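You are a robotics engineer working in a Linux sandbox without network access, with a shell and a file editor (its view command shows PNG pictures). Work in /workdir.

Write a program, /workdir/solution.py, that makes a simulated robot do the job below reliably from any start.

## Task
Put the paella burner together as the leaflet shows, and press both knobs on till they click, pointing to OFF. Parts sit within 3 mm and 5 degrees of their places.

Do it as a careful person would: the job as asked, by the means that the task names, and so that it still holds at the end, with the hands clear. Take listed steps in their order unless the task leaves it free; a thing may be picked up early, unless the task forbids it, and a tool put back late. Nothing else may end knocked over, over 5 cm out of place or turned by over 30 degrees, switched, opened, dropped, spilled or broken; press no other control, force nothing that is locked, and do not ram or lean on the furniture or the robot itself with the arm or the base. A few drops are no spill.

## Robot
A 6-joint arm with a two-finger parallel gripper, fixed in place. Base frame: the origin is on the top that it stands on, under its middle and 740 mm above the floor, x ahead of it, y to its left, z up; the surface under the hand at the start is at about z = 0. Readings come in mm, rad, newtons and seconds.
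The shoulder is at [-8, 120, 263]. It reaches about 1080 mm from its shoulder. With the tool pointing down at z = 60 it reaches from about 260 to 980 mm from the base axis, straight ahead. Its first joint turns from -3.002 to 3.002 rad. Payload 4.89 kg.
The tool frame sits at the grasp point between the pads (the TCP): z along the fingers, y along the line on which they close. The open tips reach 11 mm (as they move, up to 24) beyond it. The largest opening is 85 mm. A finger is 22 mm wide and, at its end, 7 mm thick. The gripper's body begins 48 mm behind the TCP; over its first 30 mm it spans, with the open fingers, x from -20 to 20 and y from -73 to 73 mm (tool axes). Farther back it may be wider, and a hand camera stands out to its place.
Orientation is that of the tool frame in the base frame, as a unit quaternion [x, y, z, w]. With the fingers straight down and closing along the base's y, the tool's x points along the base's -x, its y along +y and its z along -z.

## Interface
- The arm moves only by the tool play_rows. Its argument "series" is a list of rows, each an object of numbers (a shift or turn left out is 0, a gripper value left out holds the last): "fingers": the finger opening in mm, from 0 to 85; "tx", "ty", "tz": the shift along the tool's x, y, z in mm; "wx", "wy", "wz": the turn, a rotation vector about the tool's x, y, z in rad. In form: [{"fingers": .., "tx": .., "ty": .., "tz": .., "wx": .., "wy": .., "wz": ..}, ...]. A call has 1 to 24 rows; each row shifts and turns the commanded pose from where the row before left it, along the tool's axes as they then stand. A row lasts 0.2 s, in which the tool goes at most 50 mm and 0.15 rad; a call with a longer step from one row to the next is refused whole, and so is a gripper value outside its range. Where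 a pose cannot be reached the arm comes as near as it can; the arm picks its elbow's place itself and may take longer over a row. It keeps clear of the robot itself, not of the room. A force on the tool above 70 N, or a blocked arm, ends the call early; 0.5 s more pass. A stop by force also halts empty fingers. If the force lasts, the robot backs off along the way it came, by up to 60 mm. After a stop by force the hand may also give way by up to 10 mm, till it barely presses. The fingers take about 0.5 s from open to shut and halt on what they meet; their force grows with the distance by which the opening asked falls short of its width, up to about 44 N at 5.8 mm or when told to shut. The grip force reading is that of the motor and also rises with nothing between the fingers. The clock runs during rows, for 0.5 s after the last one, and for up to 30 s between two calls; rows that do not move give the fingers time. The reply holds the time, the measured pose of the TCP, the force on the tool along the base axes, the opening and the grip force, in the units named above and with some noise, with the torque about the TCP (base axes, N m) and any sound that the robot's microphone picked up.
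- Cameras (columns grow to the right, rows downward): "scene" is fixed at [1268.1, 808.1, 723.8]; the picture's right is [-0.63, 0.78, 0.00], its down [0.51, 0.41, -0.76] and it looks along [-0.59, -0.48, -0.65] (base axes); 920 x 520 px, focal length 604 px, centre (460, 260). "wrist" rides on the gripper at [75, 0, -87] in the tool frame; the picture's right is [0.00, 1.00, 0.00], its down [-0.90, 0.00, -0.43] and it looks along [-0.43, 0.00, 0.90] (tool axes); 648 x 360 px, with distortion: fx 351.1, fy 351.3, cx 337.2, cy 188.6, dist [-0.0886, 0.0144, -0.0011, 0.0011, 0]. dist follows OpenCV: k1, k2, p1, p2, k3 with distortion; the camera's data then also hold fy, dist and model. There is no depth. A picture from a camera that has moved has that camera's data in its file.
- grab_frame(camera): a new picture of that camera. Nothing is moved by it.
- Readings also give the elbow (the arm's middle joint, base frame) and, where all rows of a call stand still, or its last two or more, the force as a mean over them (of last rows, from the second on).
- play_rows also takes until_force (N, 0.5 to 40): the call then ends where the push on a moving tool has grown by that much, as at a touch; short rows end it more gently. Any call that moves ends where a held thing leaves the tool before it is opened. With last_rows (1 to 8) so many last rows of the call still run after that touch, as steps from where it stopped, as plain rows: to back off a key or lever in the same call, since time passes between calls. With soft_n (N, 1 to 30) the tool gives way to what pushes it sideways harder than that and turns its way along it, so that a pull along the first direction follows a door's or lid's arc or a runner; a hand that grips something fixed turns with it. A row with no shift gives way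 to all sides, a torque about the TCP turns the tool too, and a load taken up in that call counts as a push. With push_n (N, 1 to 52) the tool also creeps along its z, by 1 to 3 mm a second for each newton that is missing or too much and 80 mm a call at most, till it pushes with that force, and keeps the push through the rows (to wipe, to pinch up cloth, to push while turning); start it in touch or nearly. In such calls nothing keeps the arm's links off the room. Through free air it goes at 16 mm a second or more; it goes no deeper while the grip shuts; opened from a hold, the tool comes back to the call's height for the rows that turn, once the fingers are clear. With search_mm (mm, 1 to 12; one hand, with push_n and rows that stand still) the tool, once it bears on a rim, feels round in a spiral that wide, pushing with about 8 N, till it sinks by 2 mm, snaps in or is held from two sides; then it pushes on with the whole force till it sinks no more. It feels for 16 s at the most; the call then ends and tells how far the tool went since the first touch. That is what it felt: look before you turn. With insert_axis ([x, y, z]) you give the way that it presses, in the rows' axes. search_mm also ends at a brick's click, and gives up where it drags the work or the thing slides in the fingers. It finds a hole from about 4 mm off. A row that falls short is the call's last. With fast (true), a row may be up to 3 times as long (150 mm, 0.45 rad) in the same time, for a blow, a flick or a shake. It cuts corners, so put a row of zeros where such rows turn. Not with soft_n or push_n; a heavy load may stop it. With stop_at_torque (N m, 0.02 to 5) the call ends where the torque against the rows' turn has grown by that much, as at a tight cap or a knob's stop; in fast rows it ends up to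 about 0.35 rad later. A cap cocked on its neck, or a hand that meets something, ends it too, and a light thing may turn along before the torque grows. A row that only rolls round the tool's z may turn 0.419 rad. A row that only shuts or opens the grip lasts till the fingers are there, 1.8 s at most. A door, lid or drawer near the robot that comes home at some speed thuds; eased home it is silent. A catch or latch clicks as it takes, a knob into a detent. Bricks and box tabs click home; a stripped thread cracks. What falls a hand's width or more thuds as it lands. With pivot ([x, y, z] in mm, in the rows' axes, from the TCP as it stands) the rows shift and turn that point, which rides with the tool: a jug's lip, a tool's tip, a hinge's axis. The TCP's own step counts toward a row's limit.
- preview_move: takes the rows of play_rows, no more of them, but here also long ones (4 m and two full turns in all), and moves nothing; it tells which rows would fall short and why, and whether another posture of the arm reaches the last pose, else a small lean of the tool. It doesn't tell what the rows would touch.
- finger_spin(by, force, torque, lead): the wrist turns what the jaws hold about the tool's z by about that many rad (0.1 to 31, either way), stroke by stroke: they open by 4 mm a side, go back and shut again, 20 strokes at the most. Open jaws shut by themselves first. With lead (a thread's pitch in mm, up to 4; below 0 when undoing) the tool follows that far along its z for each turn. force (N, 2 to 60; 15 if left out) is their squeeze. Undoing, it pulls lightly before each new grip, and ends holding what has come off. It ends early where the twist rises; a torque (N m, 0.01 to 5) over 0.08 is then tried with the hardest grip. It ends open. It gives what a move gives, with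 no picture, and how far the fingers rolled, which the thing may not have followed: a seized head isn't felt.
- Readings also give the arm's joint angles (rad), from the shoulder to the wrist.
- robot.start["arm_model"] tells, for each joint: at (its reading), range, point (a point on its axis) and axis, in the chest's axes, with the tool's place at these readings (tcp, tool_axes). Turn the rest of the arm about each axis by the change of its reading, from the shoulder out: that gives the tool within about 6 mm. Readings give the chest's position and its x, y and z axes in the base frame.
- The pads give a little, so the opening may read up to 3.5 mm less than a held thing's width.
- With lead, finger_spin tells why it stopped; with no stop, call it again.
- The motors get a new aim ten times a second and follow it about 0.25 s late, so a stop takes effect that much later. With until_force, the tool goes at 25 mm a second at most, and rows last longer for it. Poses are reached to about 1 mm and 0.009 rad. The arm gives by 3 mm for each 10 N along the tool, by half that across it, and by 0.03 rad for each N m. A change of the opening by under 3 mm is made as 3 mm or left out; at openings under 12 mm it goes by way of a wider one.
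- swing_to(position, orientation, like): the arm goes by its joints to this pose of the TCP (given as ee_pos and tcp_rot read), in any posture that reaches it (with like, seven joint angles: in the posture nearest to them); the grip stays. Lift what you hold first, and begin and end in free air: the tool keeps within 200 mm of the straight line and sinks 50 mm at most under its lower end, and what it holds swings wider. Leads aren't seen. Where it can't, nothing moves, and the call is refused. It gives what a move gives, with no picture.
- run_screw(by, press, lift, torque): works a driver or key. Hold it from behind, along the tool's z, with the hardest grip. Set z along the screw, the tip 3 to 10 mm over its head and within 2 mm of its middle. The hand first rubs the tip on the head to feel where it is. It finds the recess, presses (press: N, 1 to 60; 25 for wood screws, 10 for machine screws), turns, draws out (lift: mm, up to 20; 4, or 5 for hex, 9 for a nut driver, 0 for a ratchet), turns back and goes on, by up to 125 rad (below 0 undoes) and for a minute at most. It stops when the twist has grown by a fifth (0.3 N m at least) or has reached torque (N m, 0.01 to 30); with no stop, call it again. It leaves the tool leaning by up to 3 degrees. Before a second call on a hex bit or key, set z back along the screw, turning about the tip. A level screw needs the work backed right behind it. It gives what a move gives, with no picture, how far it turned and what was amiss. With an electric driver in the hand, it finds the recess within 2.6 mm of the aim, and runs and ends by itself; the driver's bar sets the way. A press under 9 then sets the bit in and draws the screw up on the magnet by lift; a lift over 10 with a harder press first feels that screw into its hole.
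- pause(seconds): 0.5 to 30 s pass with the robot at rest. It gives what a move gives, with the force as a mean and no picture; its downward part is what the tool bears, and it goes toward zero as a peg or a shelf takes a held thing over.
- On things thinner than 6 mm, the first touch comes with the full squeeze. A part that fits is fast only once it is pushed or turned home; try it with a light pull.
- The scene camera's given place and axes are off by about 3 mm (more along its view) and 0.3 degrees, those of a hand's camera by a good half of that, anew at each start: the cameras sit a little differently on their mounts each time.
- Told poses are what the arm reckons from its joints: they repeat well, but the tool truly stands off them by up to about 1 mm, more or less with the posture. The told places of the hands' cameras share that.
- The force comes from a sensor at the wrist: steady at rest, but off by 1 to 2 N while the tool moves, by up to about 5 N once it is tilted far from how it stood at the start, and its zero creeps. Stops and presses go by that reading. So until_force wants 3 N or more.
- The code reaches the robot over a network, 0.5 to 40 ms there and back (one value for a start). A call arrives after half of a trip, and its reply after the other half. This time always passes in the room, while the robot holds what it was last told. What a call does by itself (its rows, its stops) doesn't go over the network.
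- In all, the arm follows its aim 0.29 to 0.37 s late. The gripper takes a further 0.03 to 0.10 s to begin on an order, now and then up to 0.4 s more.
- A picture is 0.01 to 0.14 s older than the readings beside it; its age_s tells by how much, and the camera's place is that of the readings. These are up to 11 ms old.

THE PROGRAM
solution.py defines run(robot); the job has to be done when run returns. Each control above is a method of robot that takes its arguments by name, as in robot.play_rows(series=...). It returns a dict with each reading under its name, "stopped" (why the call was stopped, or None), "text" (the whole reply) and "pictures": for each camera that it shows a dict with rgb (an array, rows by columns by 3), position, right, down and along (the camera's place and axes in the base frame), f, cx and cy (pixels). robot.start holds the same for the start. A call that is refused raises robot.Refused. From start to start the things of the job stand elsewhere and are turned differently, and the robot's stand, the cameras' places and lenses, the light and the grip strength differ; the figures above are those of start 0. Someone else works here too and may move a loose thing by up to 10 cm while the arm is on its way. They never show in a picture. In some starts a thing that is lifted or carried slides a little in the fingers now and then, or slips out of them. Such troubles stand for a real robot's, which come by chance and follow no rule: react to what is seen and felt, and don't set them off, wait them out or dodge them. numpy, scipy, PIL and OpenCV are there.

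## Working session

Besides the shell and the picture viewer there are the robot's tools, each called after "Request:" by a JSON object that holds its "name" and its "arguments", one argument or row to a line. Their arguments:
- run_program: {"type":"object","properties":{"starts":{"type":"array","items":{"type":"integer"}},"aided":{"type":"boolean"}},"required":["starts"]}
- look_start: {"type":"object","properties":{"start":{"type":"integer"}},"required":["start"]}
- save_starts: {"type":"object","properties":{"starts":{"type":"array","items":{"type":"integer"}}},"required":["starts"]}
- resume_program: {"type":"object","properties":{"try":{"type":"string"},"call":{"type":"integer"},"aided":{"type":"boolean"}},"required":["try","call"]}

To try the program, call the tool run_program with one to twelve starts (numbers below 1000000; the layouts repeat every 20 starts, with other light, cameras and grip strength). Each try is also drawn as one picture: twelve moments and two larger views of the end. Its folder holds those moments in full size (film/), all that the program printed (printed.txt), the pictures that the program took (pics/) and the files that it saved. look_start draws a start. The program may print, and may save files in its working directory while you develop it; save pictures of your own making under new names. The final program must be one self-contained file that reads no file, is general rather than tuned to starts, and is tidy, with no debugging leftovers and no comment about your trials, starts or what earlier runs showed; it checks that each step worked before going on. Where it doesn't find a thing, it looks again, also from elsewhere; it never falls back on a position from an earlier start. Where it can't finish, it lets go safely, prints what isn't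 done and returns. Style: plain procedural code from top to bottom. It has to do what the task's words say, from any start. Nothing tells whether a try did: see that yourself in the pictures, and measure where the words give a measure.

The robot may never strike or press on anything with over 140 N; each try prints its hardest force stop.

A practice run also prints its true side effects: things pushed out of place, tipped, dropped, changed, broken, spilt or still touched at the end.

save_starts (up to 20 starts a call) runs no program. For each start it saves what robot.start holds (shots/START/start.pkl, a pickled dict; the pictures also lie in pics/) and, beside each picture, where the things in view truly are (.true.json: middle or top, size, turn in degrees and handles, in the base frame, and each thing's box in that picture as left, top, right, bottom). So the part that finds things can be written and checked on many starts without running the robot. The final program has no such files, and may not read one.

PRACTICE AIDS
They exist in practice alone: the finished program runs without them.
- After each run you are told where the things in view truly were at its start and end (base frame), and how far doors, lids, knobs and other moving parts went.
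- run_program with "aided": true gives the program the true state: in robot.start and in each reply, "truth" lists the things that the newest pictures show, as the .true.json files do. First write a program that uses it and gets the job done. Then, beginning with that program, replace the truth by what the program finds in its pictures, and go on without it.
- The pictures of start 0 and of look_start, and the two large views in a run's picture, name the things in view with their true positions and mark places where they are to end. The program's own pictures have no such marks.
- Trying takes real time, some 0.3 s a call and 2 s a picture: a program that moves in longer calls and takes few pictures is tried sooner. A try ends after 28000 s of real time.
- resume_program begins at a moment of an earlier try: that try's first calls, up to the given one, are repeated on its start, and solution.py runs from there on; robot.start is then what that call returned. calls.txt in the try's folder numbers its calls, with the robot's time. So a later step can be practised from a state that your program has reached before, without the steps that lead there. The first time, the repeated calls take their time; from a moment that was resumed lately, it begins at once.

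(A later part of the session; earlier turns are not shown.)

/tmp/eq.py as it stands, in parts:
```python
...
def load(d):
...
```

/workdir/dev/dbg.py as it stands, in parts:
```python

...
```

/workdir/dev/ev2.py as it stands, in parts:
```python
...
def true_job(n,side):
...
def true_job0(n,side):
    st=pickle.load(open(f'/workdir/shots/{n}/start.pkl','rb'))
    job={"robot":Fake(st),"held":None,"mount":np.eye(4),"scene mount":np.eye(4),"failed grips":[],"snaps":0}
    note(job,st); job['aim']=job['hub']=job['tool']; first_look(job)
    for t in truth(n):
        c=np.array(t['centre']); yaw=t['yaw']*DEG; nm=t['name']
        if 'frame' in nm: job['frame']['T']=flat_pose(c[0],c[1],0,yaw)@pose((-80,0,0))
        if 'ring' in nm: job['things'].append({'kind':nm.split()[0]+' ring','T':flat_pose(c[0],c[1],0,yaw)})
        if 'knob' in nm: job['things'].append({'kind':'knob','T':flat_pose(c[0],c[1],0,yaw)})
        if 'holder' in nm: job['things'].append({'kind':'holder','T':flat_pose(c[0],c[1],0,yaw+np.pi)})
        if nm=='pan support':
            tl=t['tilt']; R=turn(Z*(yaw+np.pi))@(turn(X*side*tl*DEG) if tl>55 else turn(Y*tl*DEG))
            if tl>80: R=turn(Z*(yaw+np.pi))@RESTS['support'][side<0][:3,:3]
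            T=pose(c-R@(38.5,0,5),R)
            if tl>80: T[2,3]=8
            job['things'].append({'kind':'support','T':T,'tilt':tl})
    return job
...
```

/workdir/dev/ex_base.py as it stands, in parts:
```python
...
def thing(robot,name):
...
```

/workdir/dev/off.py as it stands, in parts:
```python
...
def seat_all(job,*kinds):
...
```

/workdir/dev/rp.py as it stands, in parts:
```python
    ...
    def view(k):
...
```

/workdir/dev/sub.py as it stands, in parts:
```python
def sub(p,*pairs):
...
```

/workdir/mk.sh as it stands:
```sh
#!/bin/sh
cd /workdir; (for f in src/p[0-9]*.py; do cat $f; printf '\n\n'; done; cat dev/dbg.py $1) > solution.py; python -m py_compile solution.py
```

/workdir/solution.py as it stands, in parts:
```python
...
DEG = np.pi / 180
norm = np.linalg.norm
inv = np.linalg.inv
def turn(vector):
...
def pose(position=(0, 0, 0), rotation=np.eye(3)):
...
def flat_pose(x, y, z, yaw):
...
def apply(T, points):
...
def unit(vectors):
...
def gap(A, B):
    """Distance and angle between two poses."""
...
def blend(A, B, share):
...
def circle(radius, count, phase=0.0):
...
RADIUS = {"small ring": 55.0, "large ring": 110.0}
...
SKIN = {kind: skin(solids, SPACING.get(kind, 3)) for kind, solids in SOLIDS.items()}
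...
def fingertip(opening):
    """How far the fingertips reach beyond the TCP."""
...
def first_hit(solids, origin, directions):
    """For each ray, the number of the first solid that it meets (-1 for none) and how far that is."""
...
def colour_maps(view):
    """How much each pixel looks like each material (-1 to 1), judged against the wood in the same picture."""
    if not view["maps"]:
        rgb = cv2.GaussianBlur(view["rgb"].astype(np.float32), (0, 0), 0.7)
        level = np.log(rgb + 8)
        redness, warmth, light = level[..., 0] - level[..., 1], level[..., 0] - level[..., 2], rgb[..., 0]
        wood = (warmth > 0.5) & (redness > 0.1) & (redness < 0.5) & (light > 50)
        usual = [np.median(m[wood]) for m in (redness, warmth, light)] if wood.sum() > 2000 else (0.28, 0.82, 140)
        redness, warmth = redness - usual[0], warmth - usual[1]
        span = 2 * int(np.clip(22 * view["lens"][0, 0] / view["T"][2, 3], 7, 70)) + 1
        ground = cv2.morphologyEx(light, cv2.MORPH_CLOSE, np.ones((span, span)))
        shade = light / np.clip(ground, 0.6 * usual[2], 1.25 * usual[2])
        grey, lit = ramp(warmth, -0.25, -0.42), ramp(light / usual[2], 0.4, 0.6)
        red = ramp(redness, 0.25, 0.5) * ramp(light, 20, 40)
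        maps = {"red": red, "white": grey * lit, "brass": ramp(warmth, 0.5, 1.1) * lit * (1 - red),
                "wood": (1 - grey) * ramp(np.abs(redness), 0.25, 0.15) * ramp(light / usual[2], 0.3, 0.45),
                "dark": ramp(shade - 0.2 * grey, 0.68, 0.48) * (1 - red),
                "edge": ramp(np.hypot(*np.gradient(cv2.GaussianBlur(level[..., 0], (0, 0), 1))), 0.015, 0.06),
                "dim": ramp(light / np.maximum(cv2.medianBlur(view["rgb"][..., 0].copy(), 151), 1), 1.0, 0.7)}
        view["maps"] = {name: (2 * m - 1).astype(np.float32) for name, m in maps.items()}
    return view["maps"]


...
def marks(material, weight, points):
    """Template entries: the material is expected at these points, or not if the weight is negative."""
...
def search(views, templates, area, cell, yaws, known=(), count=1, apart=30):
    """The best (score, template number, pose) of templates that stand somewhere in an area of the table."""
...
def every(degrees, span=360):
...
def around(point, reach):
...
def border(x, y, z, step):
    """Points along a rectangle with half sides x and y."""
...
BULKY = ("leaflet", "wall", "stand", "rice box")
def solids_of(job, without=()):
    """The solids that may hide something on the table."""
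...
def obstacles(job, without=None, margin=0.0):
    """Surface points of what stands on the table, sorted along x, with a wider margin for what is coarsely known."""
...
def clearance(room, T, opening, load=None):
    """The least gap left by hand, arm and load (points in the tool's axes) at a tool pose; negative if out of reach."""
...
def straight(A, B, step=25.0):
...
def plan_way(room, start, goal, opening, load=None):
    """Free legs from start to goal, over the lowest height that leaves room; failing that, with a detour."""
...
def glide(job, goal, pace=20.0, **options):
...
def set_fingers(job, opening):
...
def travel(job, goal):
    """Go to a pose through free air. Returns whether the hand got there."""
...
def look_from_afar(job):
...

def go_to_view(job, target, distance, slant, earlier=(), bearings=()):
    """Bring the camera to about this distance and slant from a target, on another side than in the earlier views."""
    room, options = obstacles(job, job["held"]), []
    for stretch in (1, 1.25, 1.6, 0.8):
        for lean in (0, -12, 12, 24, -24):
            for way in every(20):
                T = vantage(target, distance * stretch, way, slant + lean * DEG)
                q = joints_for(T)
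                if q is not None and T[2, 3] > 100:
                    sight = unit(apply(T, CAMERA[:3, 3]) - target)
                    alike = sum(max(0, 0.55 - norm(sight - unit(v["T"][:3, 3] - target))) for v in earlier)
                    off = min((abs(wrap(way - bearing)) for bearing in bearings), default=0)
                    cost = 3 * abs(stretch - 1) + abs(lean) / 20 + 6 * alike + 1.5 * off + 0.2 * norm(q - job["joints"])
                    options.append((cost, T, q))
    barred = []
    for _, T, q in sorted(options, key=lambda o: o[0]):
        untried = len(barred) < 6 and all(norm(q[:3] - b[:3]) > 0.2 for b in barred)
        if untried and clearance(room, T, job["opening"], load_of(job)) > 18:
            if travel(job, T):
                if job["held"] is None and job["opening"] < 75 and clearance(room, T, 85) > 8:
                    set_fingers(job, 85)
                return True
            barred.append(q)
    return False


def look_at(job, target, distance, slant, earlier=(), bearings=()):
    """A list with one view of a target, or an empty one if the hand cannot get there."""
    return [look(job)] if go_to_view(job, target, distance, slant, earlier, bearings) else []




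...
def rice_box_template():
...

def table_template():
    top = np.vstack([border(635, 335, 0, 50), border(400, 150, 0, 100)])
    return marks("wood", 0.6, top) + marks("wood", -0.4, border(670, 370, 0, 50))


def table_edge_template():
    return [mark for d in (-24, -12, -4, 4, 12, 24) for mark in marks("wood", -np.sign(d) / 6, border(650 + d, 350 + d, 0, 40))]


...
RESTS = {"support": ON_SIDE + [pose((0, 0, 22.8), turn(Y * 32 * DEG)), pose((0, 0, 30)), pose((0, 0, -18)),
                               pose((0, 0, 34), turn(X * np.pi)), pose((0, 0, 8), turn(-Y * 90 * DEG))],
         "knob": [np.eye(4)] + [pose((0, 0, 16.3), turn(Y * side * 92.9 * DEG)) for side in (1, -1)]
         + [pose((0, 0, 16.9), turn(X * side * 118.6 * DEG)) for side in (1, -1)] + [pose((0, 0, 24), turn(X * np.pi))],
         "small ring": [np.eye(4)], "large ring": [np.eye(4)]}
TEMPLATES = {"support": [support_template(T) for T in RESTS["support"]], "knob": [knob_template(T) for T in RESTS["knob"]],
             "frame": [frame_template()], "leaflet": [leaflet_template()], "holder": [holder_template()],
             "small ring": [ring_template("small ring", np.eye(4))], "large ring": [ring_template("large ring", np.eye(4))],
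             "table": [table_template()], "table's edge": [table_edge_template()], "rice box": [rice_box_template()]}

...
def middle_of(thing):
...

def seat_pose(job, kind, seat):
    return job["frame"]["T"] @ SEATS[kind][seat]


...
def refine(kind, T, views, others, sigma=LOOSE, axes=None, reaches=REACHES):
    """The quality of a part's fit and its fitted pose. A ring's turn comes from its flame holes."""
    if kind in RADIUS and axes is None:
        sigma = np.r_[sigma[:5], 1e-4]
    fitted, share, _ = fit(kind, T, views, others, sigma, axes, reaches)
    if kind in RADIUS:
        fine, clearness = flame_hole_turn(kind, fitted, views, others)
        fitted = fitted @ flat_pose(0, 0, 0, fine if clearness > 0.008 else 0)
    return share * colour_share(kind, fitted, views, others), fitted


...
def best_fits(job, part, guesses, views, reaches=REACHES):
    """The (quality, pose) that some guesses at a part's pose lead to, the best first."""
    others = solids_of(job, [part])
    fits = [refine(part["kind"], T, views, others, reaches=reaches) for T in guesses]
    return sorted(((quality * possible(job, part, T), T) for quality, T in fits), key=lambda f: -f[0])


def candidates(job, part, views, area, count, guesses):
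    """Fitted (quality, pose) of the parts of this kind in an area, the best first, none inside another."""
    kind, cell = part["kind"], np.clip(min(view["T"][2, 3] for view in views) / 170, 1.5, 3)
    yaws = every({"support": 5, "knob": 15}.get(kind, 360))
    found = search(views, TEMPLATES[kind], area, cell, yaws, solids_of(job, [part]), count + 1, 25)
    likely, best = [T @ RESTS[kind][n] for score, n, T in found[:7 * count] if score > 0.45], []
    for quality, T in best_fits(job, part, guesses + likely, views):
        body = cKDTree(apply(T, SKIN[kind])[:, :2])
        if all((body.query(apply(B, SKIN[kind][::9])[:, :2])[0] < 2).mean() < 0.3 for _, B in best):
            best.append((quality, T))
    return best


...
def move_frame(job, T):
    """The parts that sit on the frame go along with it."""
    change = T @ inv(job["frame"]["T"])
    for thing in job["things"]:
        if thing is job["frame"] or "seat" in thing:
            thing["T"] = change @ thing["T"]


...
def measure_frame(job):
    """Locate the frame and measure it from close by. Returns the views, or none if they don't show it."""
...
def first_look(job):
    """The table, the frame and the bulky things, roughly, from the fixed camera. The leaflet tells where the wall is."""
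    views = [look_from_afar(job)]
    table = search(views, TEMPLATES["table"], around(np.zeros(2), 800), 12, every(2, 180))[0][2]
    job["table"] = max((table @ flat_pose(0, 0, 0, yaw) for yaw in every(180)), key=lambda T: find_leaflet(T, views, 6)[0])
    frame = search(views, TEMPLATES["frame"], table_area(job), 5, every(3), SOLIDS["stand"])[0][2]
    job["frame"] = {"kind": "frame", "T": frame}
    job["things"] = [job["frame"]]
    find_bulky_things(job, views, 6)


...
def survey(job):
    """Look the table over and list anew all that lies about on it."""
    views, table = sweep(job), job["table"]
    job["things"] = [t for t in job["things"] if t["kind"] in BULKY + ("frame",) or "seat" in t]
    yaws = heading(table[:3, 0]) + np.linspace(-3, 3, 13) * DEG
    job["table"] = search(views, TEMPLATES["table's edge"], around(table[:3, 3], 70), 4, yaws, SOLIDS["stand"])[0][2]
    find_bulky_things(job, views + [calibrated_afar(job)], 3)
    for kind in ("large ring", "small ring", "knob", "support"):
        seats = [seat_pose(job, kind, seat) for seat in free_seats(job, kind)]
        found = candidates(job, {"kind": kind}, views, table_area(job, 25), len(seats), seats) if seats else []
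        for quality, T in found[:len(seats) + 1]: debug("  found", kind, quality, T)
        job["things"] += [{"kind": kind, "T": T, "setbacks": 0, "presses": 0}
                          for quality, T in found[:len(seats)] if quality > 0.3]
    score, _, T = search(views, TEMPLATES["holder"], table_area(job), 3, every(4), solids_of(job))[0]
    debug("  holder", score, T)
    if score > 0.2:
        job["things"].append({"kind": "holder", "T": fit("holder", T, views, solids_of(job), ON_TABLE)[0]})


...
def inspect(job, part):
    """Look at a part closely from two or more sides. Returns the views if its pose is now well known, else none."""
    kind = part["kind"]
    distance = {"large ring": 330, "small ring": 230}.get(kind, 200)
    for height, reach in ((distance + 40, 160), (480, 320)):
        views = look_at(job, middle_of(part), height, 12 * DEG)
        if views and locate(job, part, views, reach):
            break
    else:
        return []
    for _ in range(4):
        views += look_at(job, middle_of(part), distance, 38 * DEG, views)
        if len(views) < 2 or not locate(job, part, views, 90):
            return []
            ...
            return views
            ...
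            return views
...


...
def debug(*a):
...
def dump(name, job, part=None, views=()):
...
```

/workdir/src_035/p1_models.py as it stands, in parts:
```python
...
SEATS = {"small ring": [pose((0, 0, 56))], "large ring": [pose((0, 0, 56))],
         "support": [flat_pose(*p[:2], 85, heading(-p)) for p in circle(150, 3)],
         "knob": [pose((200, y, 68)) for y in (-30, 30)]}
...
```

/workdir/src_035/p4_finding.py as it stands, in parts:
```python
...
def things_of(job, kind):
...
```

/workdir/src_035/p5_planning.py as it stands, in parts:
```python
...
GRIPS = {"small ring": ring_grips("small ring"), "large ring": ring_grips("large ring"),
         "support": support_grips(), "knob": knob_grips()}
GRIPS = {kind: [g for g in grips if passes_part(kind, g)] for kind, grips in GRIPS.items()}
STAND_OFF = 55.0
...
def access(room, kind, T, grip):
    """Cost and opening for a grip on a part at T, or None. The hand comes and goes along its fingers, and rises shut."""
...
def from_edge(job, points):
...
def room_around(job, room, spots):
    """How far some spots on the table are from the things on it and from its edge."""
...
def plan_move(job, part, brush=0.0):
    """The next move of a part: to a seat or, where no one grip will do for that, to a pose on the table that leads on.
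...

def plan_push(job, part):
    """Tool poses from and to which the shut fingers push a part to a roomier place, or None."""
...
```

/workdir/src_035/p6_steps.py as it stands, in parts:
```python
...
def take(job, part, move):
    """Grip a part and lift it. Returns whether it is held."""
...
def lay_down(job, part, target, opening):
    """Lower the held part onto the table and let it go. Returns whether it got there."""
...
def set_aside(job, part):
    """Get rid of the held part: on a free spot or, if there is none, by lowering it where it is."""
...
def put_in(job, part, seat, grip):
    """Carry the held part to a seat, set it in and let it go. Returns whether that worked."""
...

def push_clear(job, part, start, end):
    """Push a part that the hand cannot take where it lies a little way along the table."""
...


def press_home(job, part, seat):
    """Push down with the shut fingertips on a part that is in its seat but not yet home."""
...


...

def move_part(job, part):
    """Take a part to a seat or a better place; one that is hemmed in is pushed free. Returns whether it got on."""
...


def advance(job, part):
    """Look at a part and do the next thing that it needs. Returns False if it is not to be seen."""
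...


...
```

```bash
cd /workdir; cat > /tmp/ed.py <<'EOF'
exec(open('dev/sub.py').read())
s=open('src/p5_planning.py').read()
s=s[:s.index("def plan_push(job, part):")]+'''def free_shifts(room, body):
    """The shifts along the table that some points can make without meeting anything, the shortest first."""
    shifts = []
    for direction in circle(1, 16):
        gaps = [min(room[key].query(body + d * direction)[0].min() for key in ("fine", "bulky")) for d in range(0, 101, 10)]
        shifts += [10 * k * direction for k in (4, 7, 10) if min(gaps[:k + 1]) > min(gaps[0] - 1.5, 4)]
    return np.reshape(sorted(shifts, key=norm), (-1, 3))


def plan_push(job, room, body, shifts, radius=None):
    """Tool poses from and to which the shut fingers push a body by the first of some shifts that they can make, or None.

    The body is given by points. A ring, given by its radius, is pushed from inside.
    """
    whole, centre = obstacles(job), body.mean(0)
    leans = [np.eye(3)] + [turn(axis * lean * DEG) for lean in (25, 45) for axis in circle(1, 8)]
    for shift in shifts:
        direction, offsets = unit(shift), body - centre
        lane = np.abs(offsets @ np.cross(Z, direction)) < 18
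        behind = 30 - radius if radius else 17 - (offsets[lane] @ direction).min(initial=0)
        for R in [lean @ turn(Z * yaw) @ turn(Y * np.pi) for lean in leans for yaw in every(45)]:
            height = max(centre[2] - 15, body[:, 2].min() + 3 + 11 * norm(R[:2, 2]))
            start = pose((*(centre - behind * direction)[:2], height), R) @ pose(-Z * fingertip(0))
            end = pose(shift) @ start
            if (all(clearance(whole, start @ pose(-Z * back), 0) > 1.5 + back / 12 for back in (0, 14, 32, STAND_OFF))
                    and all(clearance(room, P, 0) > 2 for P in straight(start, end, 10))
                    and all(clearance(room, P, 0) > 2 for P in straight(end, end @ pose(-Z * STAND_OFF)))
                    and plan_way(whole, job["aim"], start @ pose(-Z * STAND_OFF), 0)):
                return start, end
    return None


def plan_part_push(job, part):
    """A push that takes a part to a roomier place, or None."""
    kind, room, body = part["kind"], obstacles(job, part), apply(part["T"], SKIN[part["kind"]][::3])
    shifts = free_shifts(room, body)
    spots = middle_of(part) + shifts
    free = room_around(job, room, spots)
    grippable = np.array([any(access(room, kind, pose(shift) @ part["T"], grip) for grip in GRIPS[kind]) for shift in shifts])
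    costs = np.abs(norm(spots[:, :2], axis=1) - 560) / 5 - np.minimum(free, RADIUS.get(kind, 30) + 80) - 100 * grippable
    return plan_push(job, room, body, [shifts[k] for k in costs.argsort() if free[k] > 15][:14], RADIUS.get(kind))


def plan_burner_push(job, part):
    """The shortest push that takes the burner so far off a part that the hand can get at it, or None."""
    room = obstacles(dict(job, things=[t for t in job["things"] if not is_burner(t)]))
    body = np.vstack([apply(t["T"], SKIN[t["kind"]][::3]) for t in job["things"] if is_burner(t)])
    for shift in free_shifts(room, body):
        frame = dict(job["frame"], T=pose(shift) @ job["frame"]["T"])
        things = [dict(t, T=pose(shift) @ t["T"]) if is_burner(t) else t for t in job["things"]]
        if from_edge(job, apply(frame["T"], circle(150, 3))).min() > 30:
            way = plan_move(dict(job, things=things, frame=frame), part) and plan_push(job, room, body, [shift])
            if way:
                return way
    return None
'''
open('src/p5_planning.py','w').write(s)
sub('p4',
'''def table_template():
    top = np.vstack([border(635, 335, 0, 50), border(400, 150, 0, 100)])
    return marks("wood", 0.6, top) + marks("wood", -0.4, border(670, 370, 0, 50))


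def table_edge_template():
    return [mark for d in (-24, -12, -4, 4, 12, 24) for mark in marks("wood", -np.sign(d) / 6, border(650 + d, 350 + d, 0, 40))]
''', '''def table_template(material, distances):
    """The material shows at some distances inside the table's outline, and not at the same distances outside."""
    return [mark for d in distances for side in (-1, 1)
            for mark in marks(material, -side / len(distances) / 2, border(650 + side * d, 350 + side * d, 0, 40))]
''',
'''             "table": [table_template()], "table's edge": [table_edge_template()], "rice box": [rice_box_template()]}''',
'''             "table": [table_template("sure wood", (18, 50))], "table's edge": [table_template("wood", (4, 12, 24))],
             "rice box": [rice_box_template()]}''',
'''def seat_pose(job, kind, seat):''', '''def is_burner(thing):
    """Whether a thing is the frame or sits on it."""
    return thing["kind"] == "frame" or "seat" in thing


def seat_pose(job, kind, seat):''',
'''    for thing in job["things"]:
        if thing is job["frame"] or "seat" in thing:
            thing["T"] = change @ thing["T"]
''', '''    for thing in filter(is_burner, job["things"]):
        thing["T"] = change @ thing["T"]
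''',
'''if t["kind"] in BULKY + ("frame",) or "seat" in t]''', '''if t["kind"] in BULKY or is_burner(t)]''',
'''    likely, best = [T @ RESTS[kind][n] for score, n, T in found[:7 * count] if score > 0.45], []
''', '''    # A shadow can turn the coarse match of a support's long arm a little.
    likely = [T @ flat_pose(0, 0, 0, yaw * DEG) @ RESTS[kind][n] for score, n, T in found[:7 * count] if score > 0.45
              for yaw in ((0, -5, 5) if kind == "support" and score > 0.7 else (0,))]
    best = []
''',
'''    """The table, the frame and the bulky things, roughly, from the fixed camera. The leaflet tells where the wall is."""
    views = [look_from_afar(job)]
    table = search(views, TEMPLATES["table"], around(np.zeros(2), 800), 12, every(2, 180))[0][2]
''', '''    """Table, frame and bulky things, roughly, from the fixed camera. The robot is on the table, the leaflet by the wall."""
    views = [look_from_afar(job)]
    tables = [T for _, _, T in search(views, TEMPLATES["table"], around(np.zeros(2), 800), 12, every(2, 180), count=8)]
    table = max(tables, key=lambda T: (np.abs(inv(T)[:2, 3]) < (620, 290)).all())
''',
'''    distance = {"large ring": 330, "small ring": 230}.get(kind, 200)
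    for height, reach in ((distance + 40, 160), (480, 320)):
        views = look_at(job, middle_of(part), height, 12 * DEG)
''', '''    distance, others = {"large ring": 330, "small ring": 230}.get(kind, 200), solids_of(job, [part])
    for height, reach in ((distance + 40, 160), (480, 320)):
        views = look_at(job, middle_of(part), height, 12 * DEG, past=others)
''',
'''distance, 38 * DEG, views)''', '''distance, 38 * DEG, views, past=others)''',
'''        others = solids_of(job, [part])
        clearness =''', '''        clearness =''')
sub('p2', '''        view["maps"] = {name: (2 * m - 1).astype(np.float32) for name, m in maps.items()}
''', '''        # What is not wood may be something in front of it, so this map counts it as unknown.
        maps["sure wood"] = (1 + maps["wood"]) / 2
        view["maps"] = {name: (2 * m - 1).astype(np.float32) for name, m in maps.items()}
''')
sub('p3',
'''def go_to_view(job, target, distance, slant, earlier=(), bearings=()):
    """Bring the camera to about this distance and slant from a target, on another side than in the earlier views."""
''', '''def go_to_view(job, target, distance, slant, earlier=(), bearings=(), past=()):
    """Bring the camera to about this distance and slant from a target. Returns whether it got there.

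    Where it can, it keeps off the earlier views, takes one of the bearings and looks past the given solids.
    """
''',
'''                    options.append((cost, T, q))
    barred = []
    for _, T, q in sorted(options, key=lambda o: o[0]):
''', '''                    options.append((cost, T, q, sight))
    hidden, barred = first_hit(past, target, np.reshape([o[3] for o in options], (-1, 3)))[0] >= 0, []
    for k in np.argsort(3 * hidden + [o[0] for o in options]):
        _, T, q, _ = options[k]
''',
'''def look_at(job, target, distance, slant, earlier=(), bearings=()):''', '''def look_at(job, target, distance, slant, earlier=(), bearings=(), past=()):''',
'''slant, earlier, bearings) else []''', '''slant, earlier, bearings, past) else []''')
s=open('src/p6_steps.py').read()
a=s.index("def push_clear("); b=s.index("def press_home(")
s=s[:a]+'''def push(job, start, end, force):
    """Push with the shut fingers from one tool pose towards another. Returns the shift that they made."""
    shift = np.eye(4)
    set_fingers(job, 0)
    if travel(job, start @ pose(-Z * STAND_OFF)):
        if glide(job, start, 5, until_force=8):
            glide(job, end, 5, until_force=force)
            shift = job["aim"] @ inv(start)
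            glide(job, blend(job["aim"], start, 5 / max(gap(job["aim"], start)[0], 5)), 5)
        glide(job, job["aim"] @ pose(-Z * STAND_OFF), 10)
    debug("  pushed", shift, end @ inv(start))
    return shift


'''+s[b:]
a=s.index("def move_part("); b=s.index("def advance(")
s=s[:a]+'''def make_move(job, part, move):
    """Take a part to its seat or to a stop on the table. Returns whether it got there."""
    debug("  move", move and [move["seat"], move["cost"], move["grip"]["cost"], move["grip"]["width"], move["taking"]["opening"], move["leaving"]["opening"], move["leaving"]["short"], part["T"] @ move["grip"]["T"], move["target"]])
    done = False
    if take(job, part, move):
        part["presses"] = 0
        if move["seat"] is None:
            done = lay_down(job, part, move["target"], move["leaving"]["opening"])
        else:
            done = put_in(job, part, move["seat"], move["grip"])
    if job["held"] is part:
        set_aside(job, part)
    return done


def move_part(job, part):
    """Bring a part nearer to a seat. If it is hemmed in, it or the burner is pushed aside. Returns whether it got on."""
    move = plan_move(job, part)
    if move is None: dump("none", job, part=part)  # debug
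    way = None if move else plan_part_push(job, part)
    if not move: debug("  push", way)
    if way:
        part["T"] = push(job, *way, 12) @ part["T"]
        return False
    move = move or plan_move(job, part, brush=3)
    if move:
        return make_move(job, part, move)
    way = plan_burner_push(job, part)
    debug("  push burner", way)
    if way:
        move_frame(job, push(job, *way, 30) @ job["frame"]["T"])
        measure_frame(job)
    return False


'''+s[b:]
open('src/p6_steps.py','w').write(s)
EOF
python /tmp/ed.py; python final.py; awk 'length>128' solution.py; OMP_NUM_THREADS=1 python /tmp/eq.py; cat /tmp/eq.py; cat dev/mc.py
```

```text
TEMPLATES False
GRIPS True
SOLIDS True
SKIN True
RESTS True
SEATS True
unused ['skin', 'SPACING', 'passes_part', 'run']
import glob, types, numpy as np, symtable, builtins, ast
def load(d):
    text="\n\n".join(open(f).read().rstrip("\n")+"\n" for f in sorted(glob.glob(d+"/p[0-9]*.py")))
    text="".join(l for l in text.splitlines(True) if "debug" not in l)
    g={}; exec(compile(text,d,'exec'),g); return g,text
a,_=load('/workdir/src_030'); b,text=load('/workdir/src')
def same(x,y):
    if isinstance(x,dict): return x.keys()==y.keys() and all(same(x[k],y[k]) for k in x)
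    if isinstance(x,(list,tuple)): return len(x)==len(y) and all(same(p,q) for p,q in zip(x,y))
    if isinstance(x,np.ndarray): return np.array_equal(x,y)
    return x==y
for k in ('TEMPLATES','GRIPS','SOLIDS','SKIN','RESTS','SEATS'): print(k,same(a[k],b[k]))
# undefined globals, shadowing, unused
funcs={k for k,v in b.items() if isinstance(v,types.FunctionType)}
used=set()
def walk(t):
    for s in t.get_symbols():
        n=s.get_name()
        if t.get_type()!='module' and str(t.get_type())!='SymbolTableType.MODULE':
            if s.is_global() and s.is_referenced():
                used.add(n)
                if n not in b and not hasattr(builtins,n): print('UNDEFINED',t.get_name(),n)
            if s.is_local() and n in funcs: print('shadow',t.get_name(),n)
        elif s.is_referenced(): used.add(n)
    for c in t.get_children(): walk(c)
walk(symtable.symtable(text,'s','exec'))
print('unused',[k for k in b if k not in used and not k.startswith('__')])
"""planner under shifted / dropped parts"""
exec(open('/workdir/dev/off.py').read())
def scenario(n,seed,drop):
    rng=np.random.default_rng(seed*100+n); job=true_job(n,int(rng.choice([-1,1]))); job['frame']['T'][2,3]=0
    loose=[t for t in job['things'] if t['kind'] in SEATS and t.get('tilt',90)>20 and (t['kind']!='support' or t['T'][2,3]<26)]
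    if drop: loose=[t for t in job['things'] if t['kind'] in ('support','knob')]
    part=loose[rng.integers(len(loose))]; kind=part['kind']
    for k in SEATS:
        if k==kind: break
        seat_all(job,k)
    mates=[t for t in things_of(job,kind) if t is not part]
    for t,s in zip(mates[:rng.integers(len(mates)+1)],rng.permutation(len(SEATS[kind]))): t['seat']=int(s); t['T']=seat_pose(job,kind,s)
    room=obstacles(job,part); tree=cKDTree(room['points'][room['points'][:,2]<(60 if kind in RADIUS else 130),:2]); c=middle_of(part)
    for _ in range(200):
        a=rng.uniform(0,6.28); d=rng.uniform(40,100)
        T=flat_pose(c[0]+d*np.cos(a),c[1]+d*np.sin(a),0,rng.uniform(-.2,.2))@pose(-c*(1,1,0))@part['T']
        if drop: T=flat_pose(c[0]+d*np.cos(a),c[1]+d*np.sin(a),0,rng.uniform(0,6.28))@RESTS[kind][rng.choice({'support':[0,1,0,1,2,5]+[6]*(len(RESTS['support'])>6),'knob':[0,0,1,2,3,4,5]}[kind])]
        B=apply(T,SKIN[kind][::3]); e=np.abs(apply(inv(job['table']),B)[:,:2]).max(0)
        if tree.query(B[:,:2])[0].min()>(2 if drop else 8) and e[0]<640 and e[1]<340 and norm(B.mean(0)[:2])<1000: part['T']=T; return job,part
    return None,None
def attempt(job,part):
    s=''
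    for k in range(6):
        m=plan_move(job,part)
        if not m and (w:=plan_push(job,part)):
            part['T']=w[1]@inv(w[0])@part['T']; s+='P>'; continue
        if not m:
            room=obstacles(job,part)
            return s+'FAIL takes=%d'%sum(bool(access(room,part['kind'],part['T'],g)) for g in GRIPS[part['kind']])
        part['T']=m['target']; s+='%.0f'%m['cost']+('>' if m['seat'] is None else '')
        if m['seat'] is not None: return s
    return s+'FAIL loop'
if __name__=='__main__':
    drop=int(sys.argv[1]); n_ok=n_all=0
    for seed in range(int(sys.argv[2]),int(sys.argv[3])):
        for n in range(20):
            job,part=scenario(n,seed,drop)
            if job is None: continue
            T0=part['T']; t0=time.time(); r=attempt(job,part); n_all+=1; n_ok+='FAIL' not in r
            if 'FAIL' in r or 'P' in r or time.time()-t0>40: print(n,seed,part['kind'],desc(T0),r,'%.0fs'%(time.time()-t0),flush=True)
    print(n_ok,'of',n_all)
```

```bash
cd /workdir; sed -i 's/"snaps":0/"click":False/' dev/lf4.py dev/ev2.py dev/lf.py; cp /tmp/lf4.pkl /tmp/lf4_old.pkl; export OMP_NUM_THREADS=1; time python dev/lf4.py; cat > dev/mc3.py <<'EOF'
"""parts lying under the burner"""
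exec(open('/workdir/dev/mc.py').read().split("def attempt")[0])
from multiprocessing import Pool
def under(n,seed):
    rng=np.random.default_rng(seed*100+n); job=true_job(n,1); job['frame']['T'][2,3]=0
    kind=('support','knob')[int(rng.integers(2))]; part=things_of(job,kind)[0]
    for k in SEATS:
        if k==kind: break
        seat_all(job,k)
    mates=[t for t in things_of(job,kind) if t is not part]
    for t,s in zip(mates[:rng.integers(len(mates)+1)],rng.permutation(len(SEATS[kind]))): t['seat']=int(s); t['T']=seat_pose(job,kind,s)
    room=obstacles(job,part); plan=cKDTree(np.vstack([apply(t['T'],SKIN[t['kind']]) for t in job['things'] if is_burner(t)])[:,:2])
    for _ in range(500):
        c=apply(job['frame']['T'],(rng.uniform(-130,260),rng.uniform(-140,140),0))
        T=flat_pose(c[0],c[1],0,rng.uniform(0,6.28))@RESTS[kind][rng.choice({'support':[0,1],'knob':[0,0,0,1,2,3]}[kind])]
        B=apply(T,SKIN[kind][::3]); e=np.abs(apply(inv(job['table']),B)[:,:2]).max(0)
        if min(room[k].query(B)[0].min() for k in ('fine','bulky'))>3 and e[0]<640 and e[1]<340 and plan.query(B[:,:2])[0].min()<10: part['T']=T; return job,part
def attempt(job,part):
    s=''
    for k in range(6):
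        m=plan_move(job,part)
        if not m and (w:=plan_part_push(job,part)):
            part['T']=w[1]@inv(w[0])@part['T']; s+='P>'; continue
        m=m or plan_move(job,part,brush=3)
        if not m and (w:=plan_burner_push(job,part)):
            move_frame(job,w[1]@inv(w[0])@job['frame']['T']); s+='B%.0f>'%gap(*w)[0]; continue
        if not m: return s+'FAIL'
        part['T']=m['target']; s+='%.0f'%m['cost']+('>' if m['seat'] is None else '')
        if m['seat'] is not None: return s
    return s+'FAIL loop'
def one(a):
    job,part=under(*a); at=apply(inv(job['frame']['T']),middle_of(part))[:2].round(); t0=time.time(); r=attempt(job,part)
    print(a,part['kind'],at,r,'%.0fs'%(time.time()-t0),flush=True); return 'FAIL' not in r
if __name__=='__main__':
    print(np.mean(Pool(2).map(one,[(n,s) for s in range(int(sys.argv[1]),int(sys.argv[2])) for n in range(20)],1)))
EOF
time python dev/mc3.py 0 3
```

```text
2 rice none; 
 7 table 27 2 [[[   0.03   -1.      0.    196.  ]
  [   1.      0.03    0.   -464.  ]
  [   0.      0.      1.      0.  ]
  [   0.      0.      0.      1.  ]]]; 17 rice none; 
 60 start clearance -11.604779506857476 [-0.62 -0.22  1.96  1.74  1.57 -0.62] [-0.61 -0.22  1.96  1.74  1.57 -0.62]

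 66 start clearance -14.902445697880701 [-1.91  0.14  1.59  1.72  1.57 -1.91] [-1.91  0.14  1.58  1.72  1.57 -1.91]
68 rice none; 
 70 table 38 2 [[[ -1.    -0.03   0.   556.  ]
  [  0.03  -1.     0.    64.  ]
  [  0.     0.     1.     0.  ]
  [  0.     0.     0.     1.  ]]]; 
 75 rice 42 20 [[[   0.   -1.    0.  184.]
  [   1.    0.    0. -452.]
  [   0.    0.    1.    0.]
  [   0.    0.    0.    1.]]]; 
 76 table 27 0 [[[   0.   -1.    0.  208.]
  [   1.    0.    0. -392.]
  [   0.    0.    1.    0.]
  [   0.    0.    0.    1.]]]; 
 78 table 27 2 [[[ -1.    -0.03   0.   532.  ]
  [  0.03  -1.     0.   100.  ]
  [  0.     0.     1.     0.  ]
  [  0.     0.     0.     1.  ]]]; 79 rice none; 
 80 start clearance 7.656919983457271 [-0.86 -0.42  2.27  1.86  1.57 -0.86] [-0.85 -0.41  2.27  1.85  1.57 -0.86]

 86 leaflet 48 2 [[[   0.   -1.    0.  184.]
  [   1.    0.    0. -392.]
  [   0.    0.    1.    0.]
  [   0.    0.    0.    1.]]]; 88 rice none; 92 rice none; 
 99 table 27 0 [[[ -1.  -0.   0. 556.]
  [  0.  -1.   0. 100.]
  [  0.   0.   1.   0.]
  [  0.   0.   0.   1.]]]; 
 102 table 27 0 [[[ -1.  -0.   0. 532.]
  [  0.  -1.   0.  76.]
  [  0.   0.   1.   0.]
  [  0.   0.   0.   1.]]]; 
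 103 start clearance 6.300850000000011 [0.04 0.2  1.75 1.95 1.57 0.04] [0.04 0.2  1.75 1.96 1.57 0.04]

 108 start clearance 5.750676560786417 [-0.33  0.2   1.72  1.93  1.57 -0.33] [-0.33  0.2   1.72  1.93  1.57 -0.33]

 110 table 27 0 [[[ -1.  -0.   0. 568.]
  [  0.  -1.   0.  40.]
  [  0.   0.   1.   0.]
  [  0.   0.   0.   1.]]]; 
 111 start clearance -1.541959564982946 [-0.44 -0.17  1.9   1.74  1.57 -0.44] [-0.44 -0.17  1.9   1.74  1.57 -0.44]
116 rice none; 118 rice none; 123 rice none; 
 124 table 27 0 [[[ -1.  -0.   0. 568.]
  [  0.  -1.   0.  76.]
  [  0.   0.   1.   0.]
  [  0.   0.   0.   1.]]]; 
 127 start clearance -21.70750818046926 [-1.94  0.17  1.68  1.85  1.57 -1.94] [-1.94  0.17  1.68  1.85  1.57 -1.94]
128 rice none; 
 144 table 27 0 [[[ -1.  -0.   0. 568.]
  [  0.  -1.   0.  76.]
  [  0.   0.   1.   0.]
  [  0.   0.   0.   1.]]]; 147 rice none; 
 149 table 27 0 [[[ -1.  -0.   0. 568.]
  [  0.  -1.   0. 100.]
  [  0.   0.   1.   0.]
  [  0.   0.   0.   1.]]]; 
 155 leaflet 42 0 [[[   0.   -1.    0.  184.]
  [   1.    0.    0. -440.]
  [   0.    0.    1.    0.]
  [   0.    0.    0.    1.]]]; (0, 0) knob [235.  29.] B100>21>7 31s
(1, 0) support [214. -33.] B40>25>9 34s
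(2, 0) knob [39. 47.] B70>6 14s
(3, 0) knob [182.  23.] B70>5 12s
(5, 0) knob [ 64. -65.] FAIL 14s
(6, 0) support [247.  58.] B40>26>8 31s
(4, 0) knob [21. 92.] B40>34>19>1 52s
(7, 0) knob [174. -84.] P>50>33>15>1 78s
(8, 0) knob [-0. 86.] B70>58>56>37>18>5 91s
(9, 0) support [93. 97.] B40>33>10 26s
(10, 0) knob [-77.  53.] B40>17>1 27s
(11, 0) support [-96. -96.] B40>41>23>8 38s
(12, 0) knob [-62. -94.] B70>63>44>25>5 111s
(13, 0) knob [183. -60.] B40>53>47>29>15>1 96s
(15, 0) knob [   8. -135.] 6 1s
(14, 0) support [166. 105.] 26>9 5s
(16, 0) knob [-93. -43.] P>2 4s
(18, 0) knob [ -12. -119.] P>15>1 14s
(17, 0) knob [ 88. -37.] B70>4 17s
(0, 1) knob [ -16. -119.] B40>32>15>1 50s
(19, 0) knob [ -30. -126.] P>B100>40>22>4 54s
(1, 1) support [ 79. -65.] B40>26>8 32s
(2, 1) support [ 5. 64.] B70>34>8 36s
(3, 1) knob [-59. 101.] B70>7 12s
(4, 1) knob [-51. -98.] B40>34>14>1 42s
(5, 1) support [ 83. -12.] B70>44>20>1 41s
(6, 1) knob [-82. -10.] 20>1 12s
(7, 1) support [84. 79.] B40>29>8 36s
(8, 1) support [66. 90.] B40>26>9 36s
Still running in the background as job /tmp/bash_jobs.1000/a15b29b8aaec (pid 11627).Traceback (most recent call last):
  File "/workdir/dev/lf4.py", line 27, in <module>
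    print(len(res),'lowest leaflet scores',sorted((round(r[2][0],2),r[0]) for r in res)[:8])
                                           ~~~~~~^^^^^^^^^^^^^^^^^^^^^^^^^^^^^^^^^^^^^^
  File "/workdir/dev/lf4.py", line 27, in <genexpr>
    print(len(res),'lowest leaflet scores',sorted((round(r[2][0],2),r[0]) for r in res)[:8])
                                                   ~~~~~^^^^^^^^^^^
TypeError: type numpy.ndarray doesn't define __round__ method

real	0m29.892s
user	0m53.851s
sys	0m1.446s
```

```bash
cd /workdir; tail -33 /tmp/bash_jobs.1000/a15b29b8aaec/stdout; python - <<'EOF'
import pickle,numpy as np
a={r[0]:r for r in pickle.load(open('/tmp/lf4_old.pkl','rb'))}; b={r[0]:r for r in pickle.load(open('/tmp/lf4.pkl','rb'))}
for n in (86,155,60,66,127,111,80,411,531,17):
    print(n,[ (r[n][1]['leaflet'][:2,3].round().tolist(), r[n][1]['table'][:2,3].tolist(), round(r[n][3],1)) for r in (a,b) if n in r])
EOF
./mk.sh
```

```text
(8, 1) support [66. 90.] B40>26>9 36s
(10, 1) knob [44.  7.] B100>15>1 34s
(9, 1) knob [167. -53.] B70>57>39>22>4 54s
(11, 1) support [82. 27.] B70>8 13s
(12, 1) support [185. -88.] 24>8 9s
(14, 1) support [62. 56.] 32>8 7s
(13, 1) support [-60.  12.] B40>46>22>8 43s
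(15, 1) knob [82. 81.] B100>23>6 40s
(17, 1) support [122. -55.] B40>45>23>8 39s
(16, 1) support [-4. 34.] B100>29>23>23>23>23>FAIL loop 72s
(19, 1) support [-89.  55.] 47>23>8 14s
(18, 1) support [-66.  19.] B40>30>8 74s
(0, 2) support [ 55. -26.] B70>29>8 43s
(2, 2) support [180.  31.] B40>31>9 27s
(1, 2) support [52. 47.] B40>30>9 33s
(4, 2) knob [120. -77.] P>15>1 12s
(5, 2) knob [191. -87.] 4 0s
(6, 2) knob [259. -50.] 5 0s
(3, 2) support [-42. -74.] P>B40>9 15s
(7, 2) support [ 85. 108.] 24>8 11s
(8, 2) knob [-41.   9.] B40>57>38>19>6 62s
(9, 2) knob [166.  71.] B40>62>43>22>8 76s
(10, 2) support [14. 46.] B100>30>8 37s
(11, 2) support [-39.  61.] B70>26>8 32s
(12, 2) support [63. 58.] B40>30>8 36s
(13, 2) support [ 33. -51.] B40>45>22>9 50s
(14, 2) support [227.  13.] B70>24>8 34s
(16, 2) knob [15. 23.] FAIL 10s
(17, 2) knob [151.  52.] FAIL 17s
(15, 2) knob [-104.   -5.] B70>34>16>1 29s
(19, 2) support [235. -67.] 32>8 7s
(18, 2) knob [177.  31.] B70>33>16>1 32s
0.9333333333333333
86 [([98.0, -512.0], [184.0, -392.0], np.float64(23.7)), ([98.0, -512.0], [184.0, -392.0], np.float64(23.7))]
155 [([152.0, -404.0], [184.0, -440.0], 25.0), ([152.0, -404.0], [184.0, -440.0], 25.0)]
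60 [([526.0, 20.0], [556.0, 136.0], np.float64(-16.2)), ([526.0, 20.0], [544.0, 136.0], np.float64(-11.6))]
66 [([98.0, -464.0], [184.0, -404.0], np.float64(-14.9)), ([98.0, -464.0], [184.0, -404.0], np.float64(-14.9))]
127 [([86.0, -476.0], [160.0, -452.0], np.float64(-21.7)), ([86.0, -476.0], [172.0, -452.0], np.float64(-21.7))]
111 [([478.0, 56.0], [556.0, 136.0], np.float64(19.1)), ([475.0, 52.0], [556.0, 148.0], np.float64(-1.5))]
80 [([532.0, 14.0], [568.0, 124.0], np.float64(7.7)), ([532.0, 14.0], [556.0, 124.0], np.float64(7.7))]
411 [([460.0, 50.0], [544.0, 136.0], 25.0)]
531 [([484.0, 44.0], [568.0, 136.0], 25.0)]
17 [([556.0, 2.0], [544.0, 88.0], 25.0), ([556.0, 2.0], [556.0, 88.0], 25.0)]
```

Request:
{"name": "resume_program", "arguments": {
  "try": "035_start439",
  "call": 392
}}

```text
start 439: the program ran to its end; ended at 844 s after 90 calls; force stops 0; side effects: none; picture: runs/037_start439/film.png
truly, at the start (base frame, mm): burner frame middle [553.0, 224.0, 43.0], turned -178.0 degrees; small burner ring middle [210.0, 106.0, 20.0], turned -179.0 degrees; large burner ring middle [953.0, 153.0, 20.0], turned -114.0 degrees; pan support middle [387.0, 421.0, 6.0], turned 1.0 degrees; pan support middle [180.0, 401.0, 6.0], turned 138.0 degrees; pan support middle [223.0, 270.0, 35.0], turned 180.0 degrees; gas knob middle [323.0, 294.0, 12.0], turned -142.0 degrees; gas knob middle [306.0, 378.0, 12.0], turned 165.0 degrees; support holder middle [215.0, 315.0, 27.0], turned 180.0 degrees
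truly, at the end (base frame, mm): burner frame middle [480.0, 290.0, 43.0], turned 172.0 degrees; small burner ring middle [559.0, 279.0, 76.0], turned 172.0 degrees; large burner ring middle [559.0, 279.0, 76.0], turned 172.0 degrees; pan support middle [628.0, 366.0, 89.0], turned 52.0 degrees; pan support middle [600.0, 176.0, 89.0], turned -68.0 degrees; pan support middle [450.0, 294.0, 89.0], turned 172.0 degrees; gas knob middle [306.0, 378.0, 12.0], turned 165.0 degrees
The burner's frame was not found.
Not fitted: 1 small ring(s), 1 large ring(s), 3 support(s), 2 knob(s)
```

```bash
cd /workdir && ls && wc -l src/*.py solution.py && cat mk.sh final.py
```

```text
__pycache__
dev
final.py
mk.sh
pics
runs
shots
solution.py
src
src_018
src_020
src_023
src_030
src_032
src_033
src_034
src_035
start0
   257 src/p1_models.py
   258 src/p2_vision.py
   259 src/p3_motion.py
   434 src/p4_finding.py
   252 src/p5_planning.py
   331 src/p6_steps.py
  1835 solution.py
  3626 total
#!/bin/sh
cd /workdir; (for f in src/p[0-9]*.py; do cat $f; printf '\n\n'; done; cat dev/dbg.py $1) > solution.py; python -m py_compile solution.py
import glob,re
text="\n\n".join(open(f).read().rstrip("\n")+"\n" for f in sorted(glob.glob("/workdir/src/p[0-9]*.py")))
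text="".join(l for l in text.splitlines(True) if "debug" not in l)
open("/workdir/solution.py","w").write(text); compile(text,"solution.py","exec")
```

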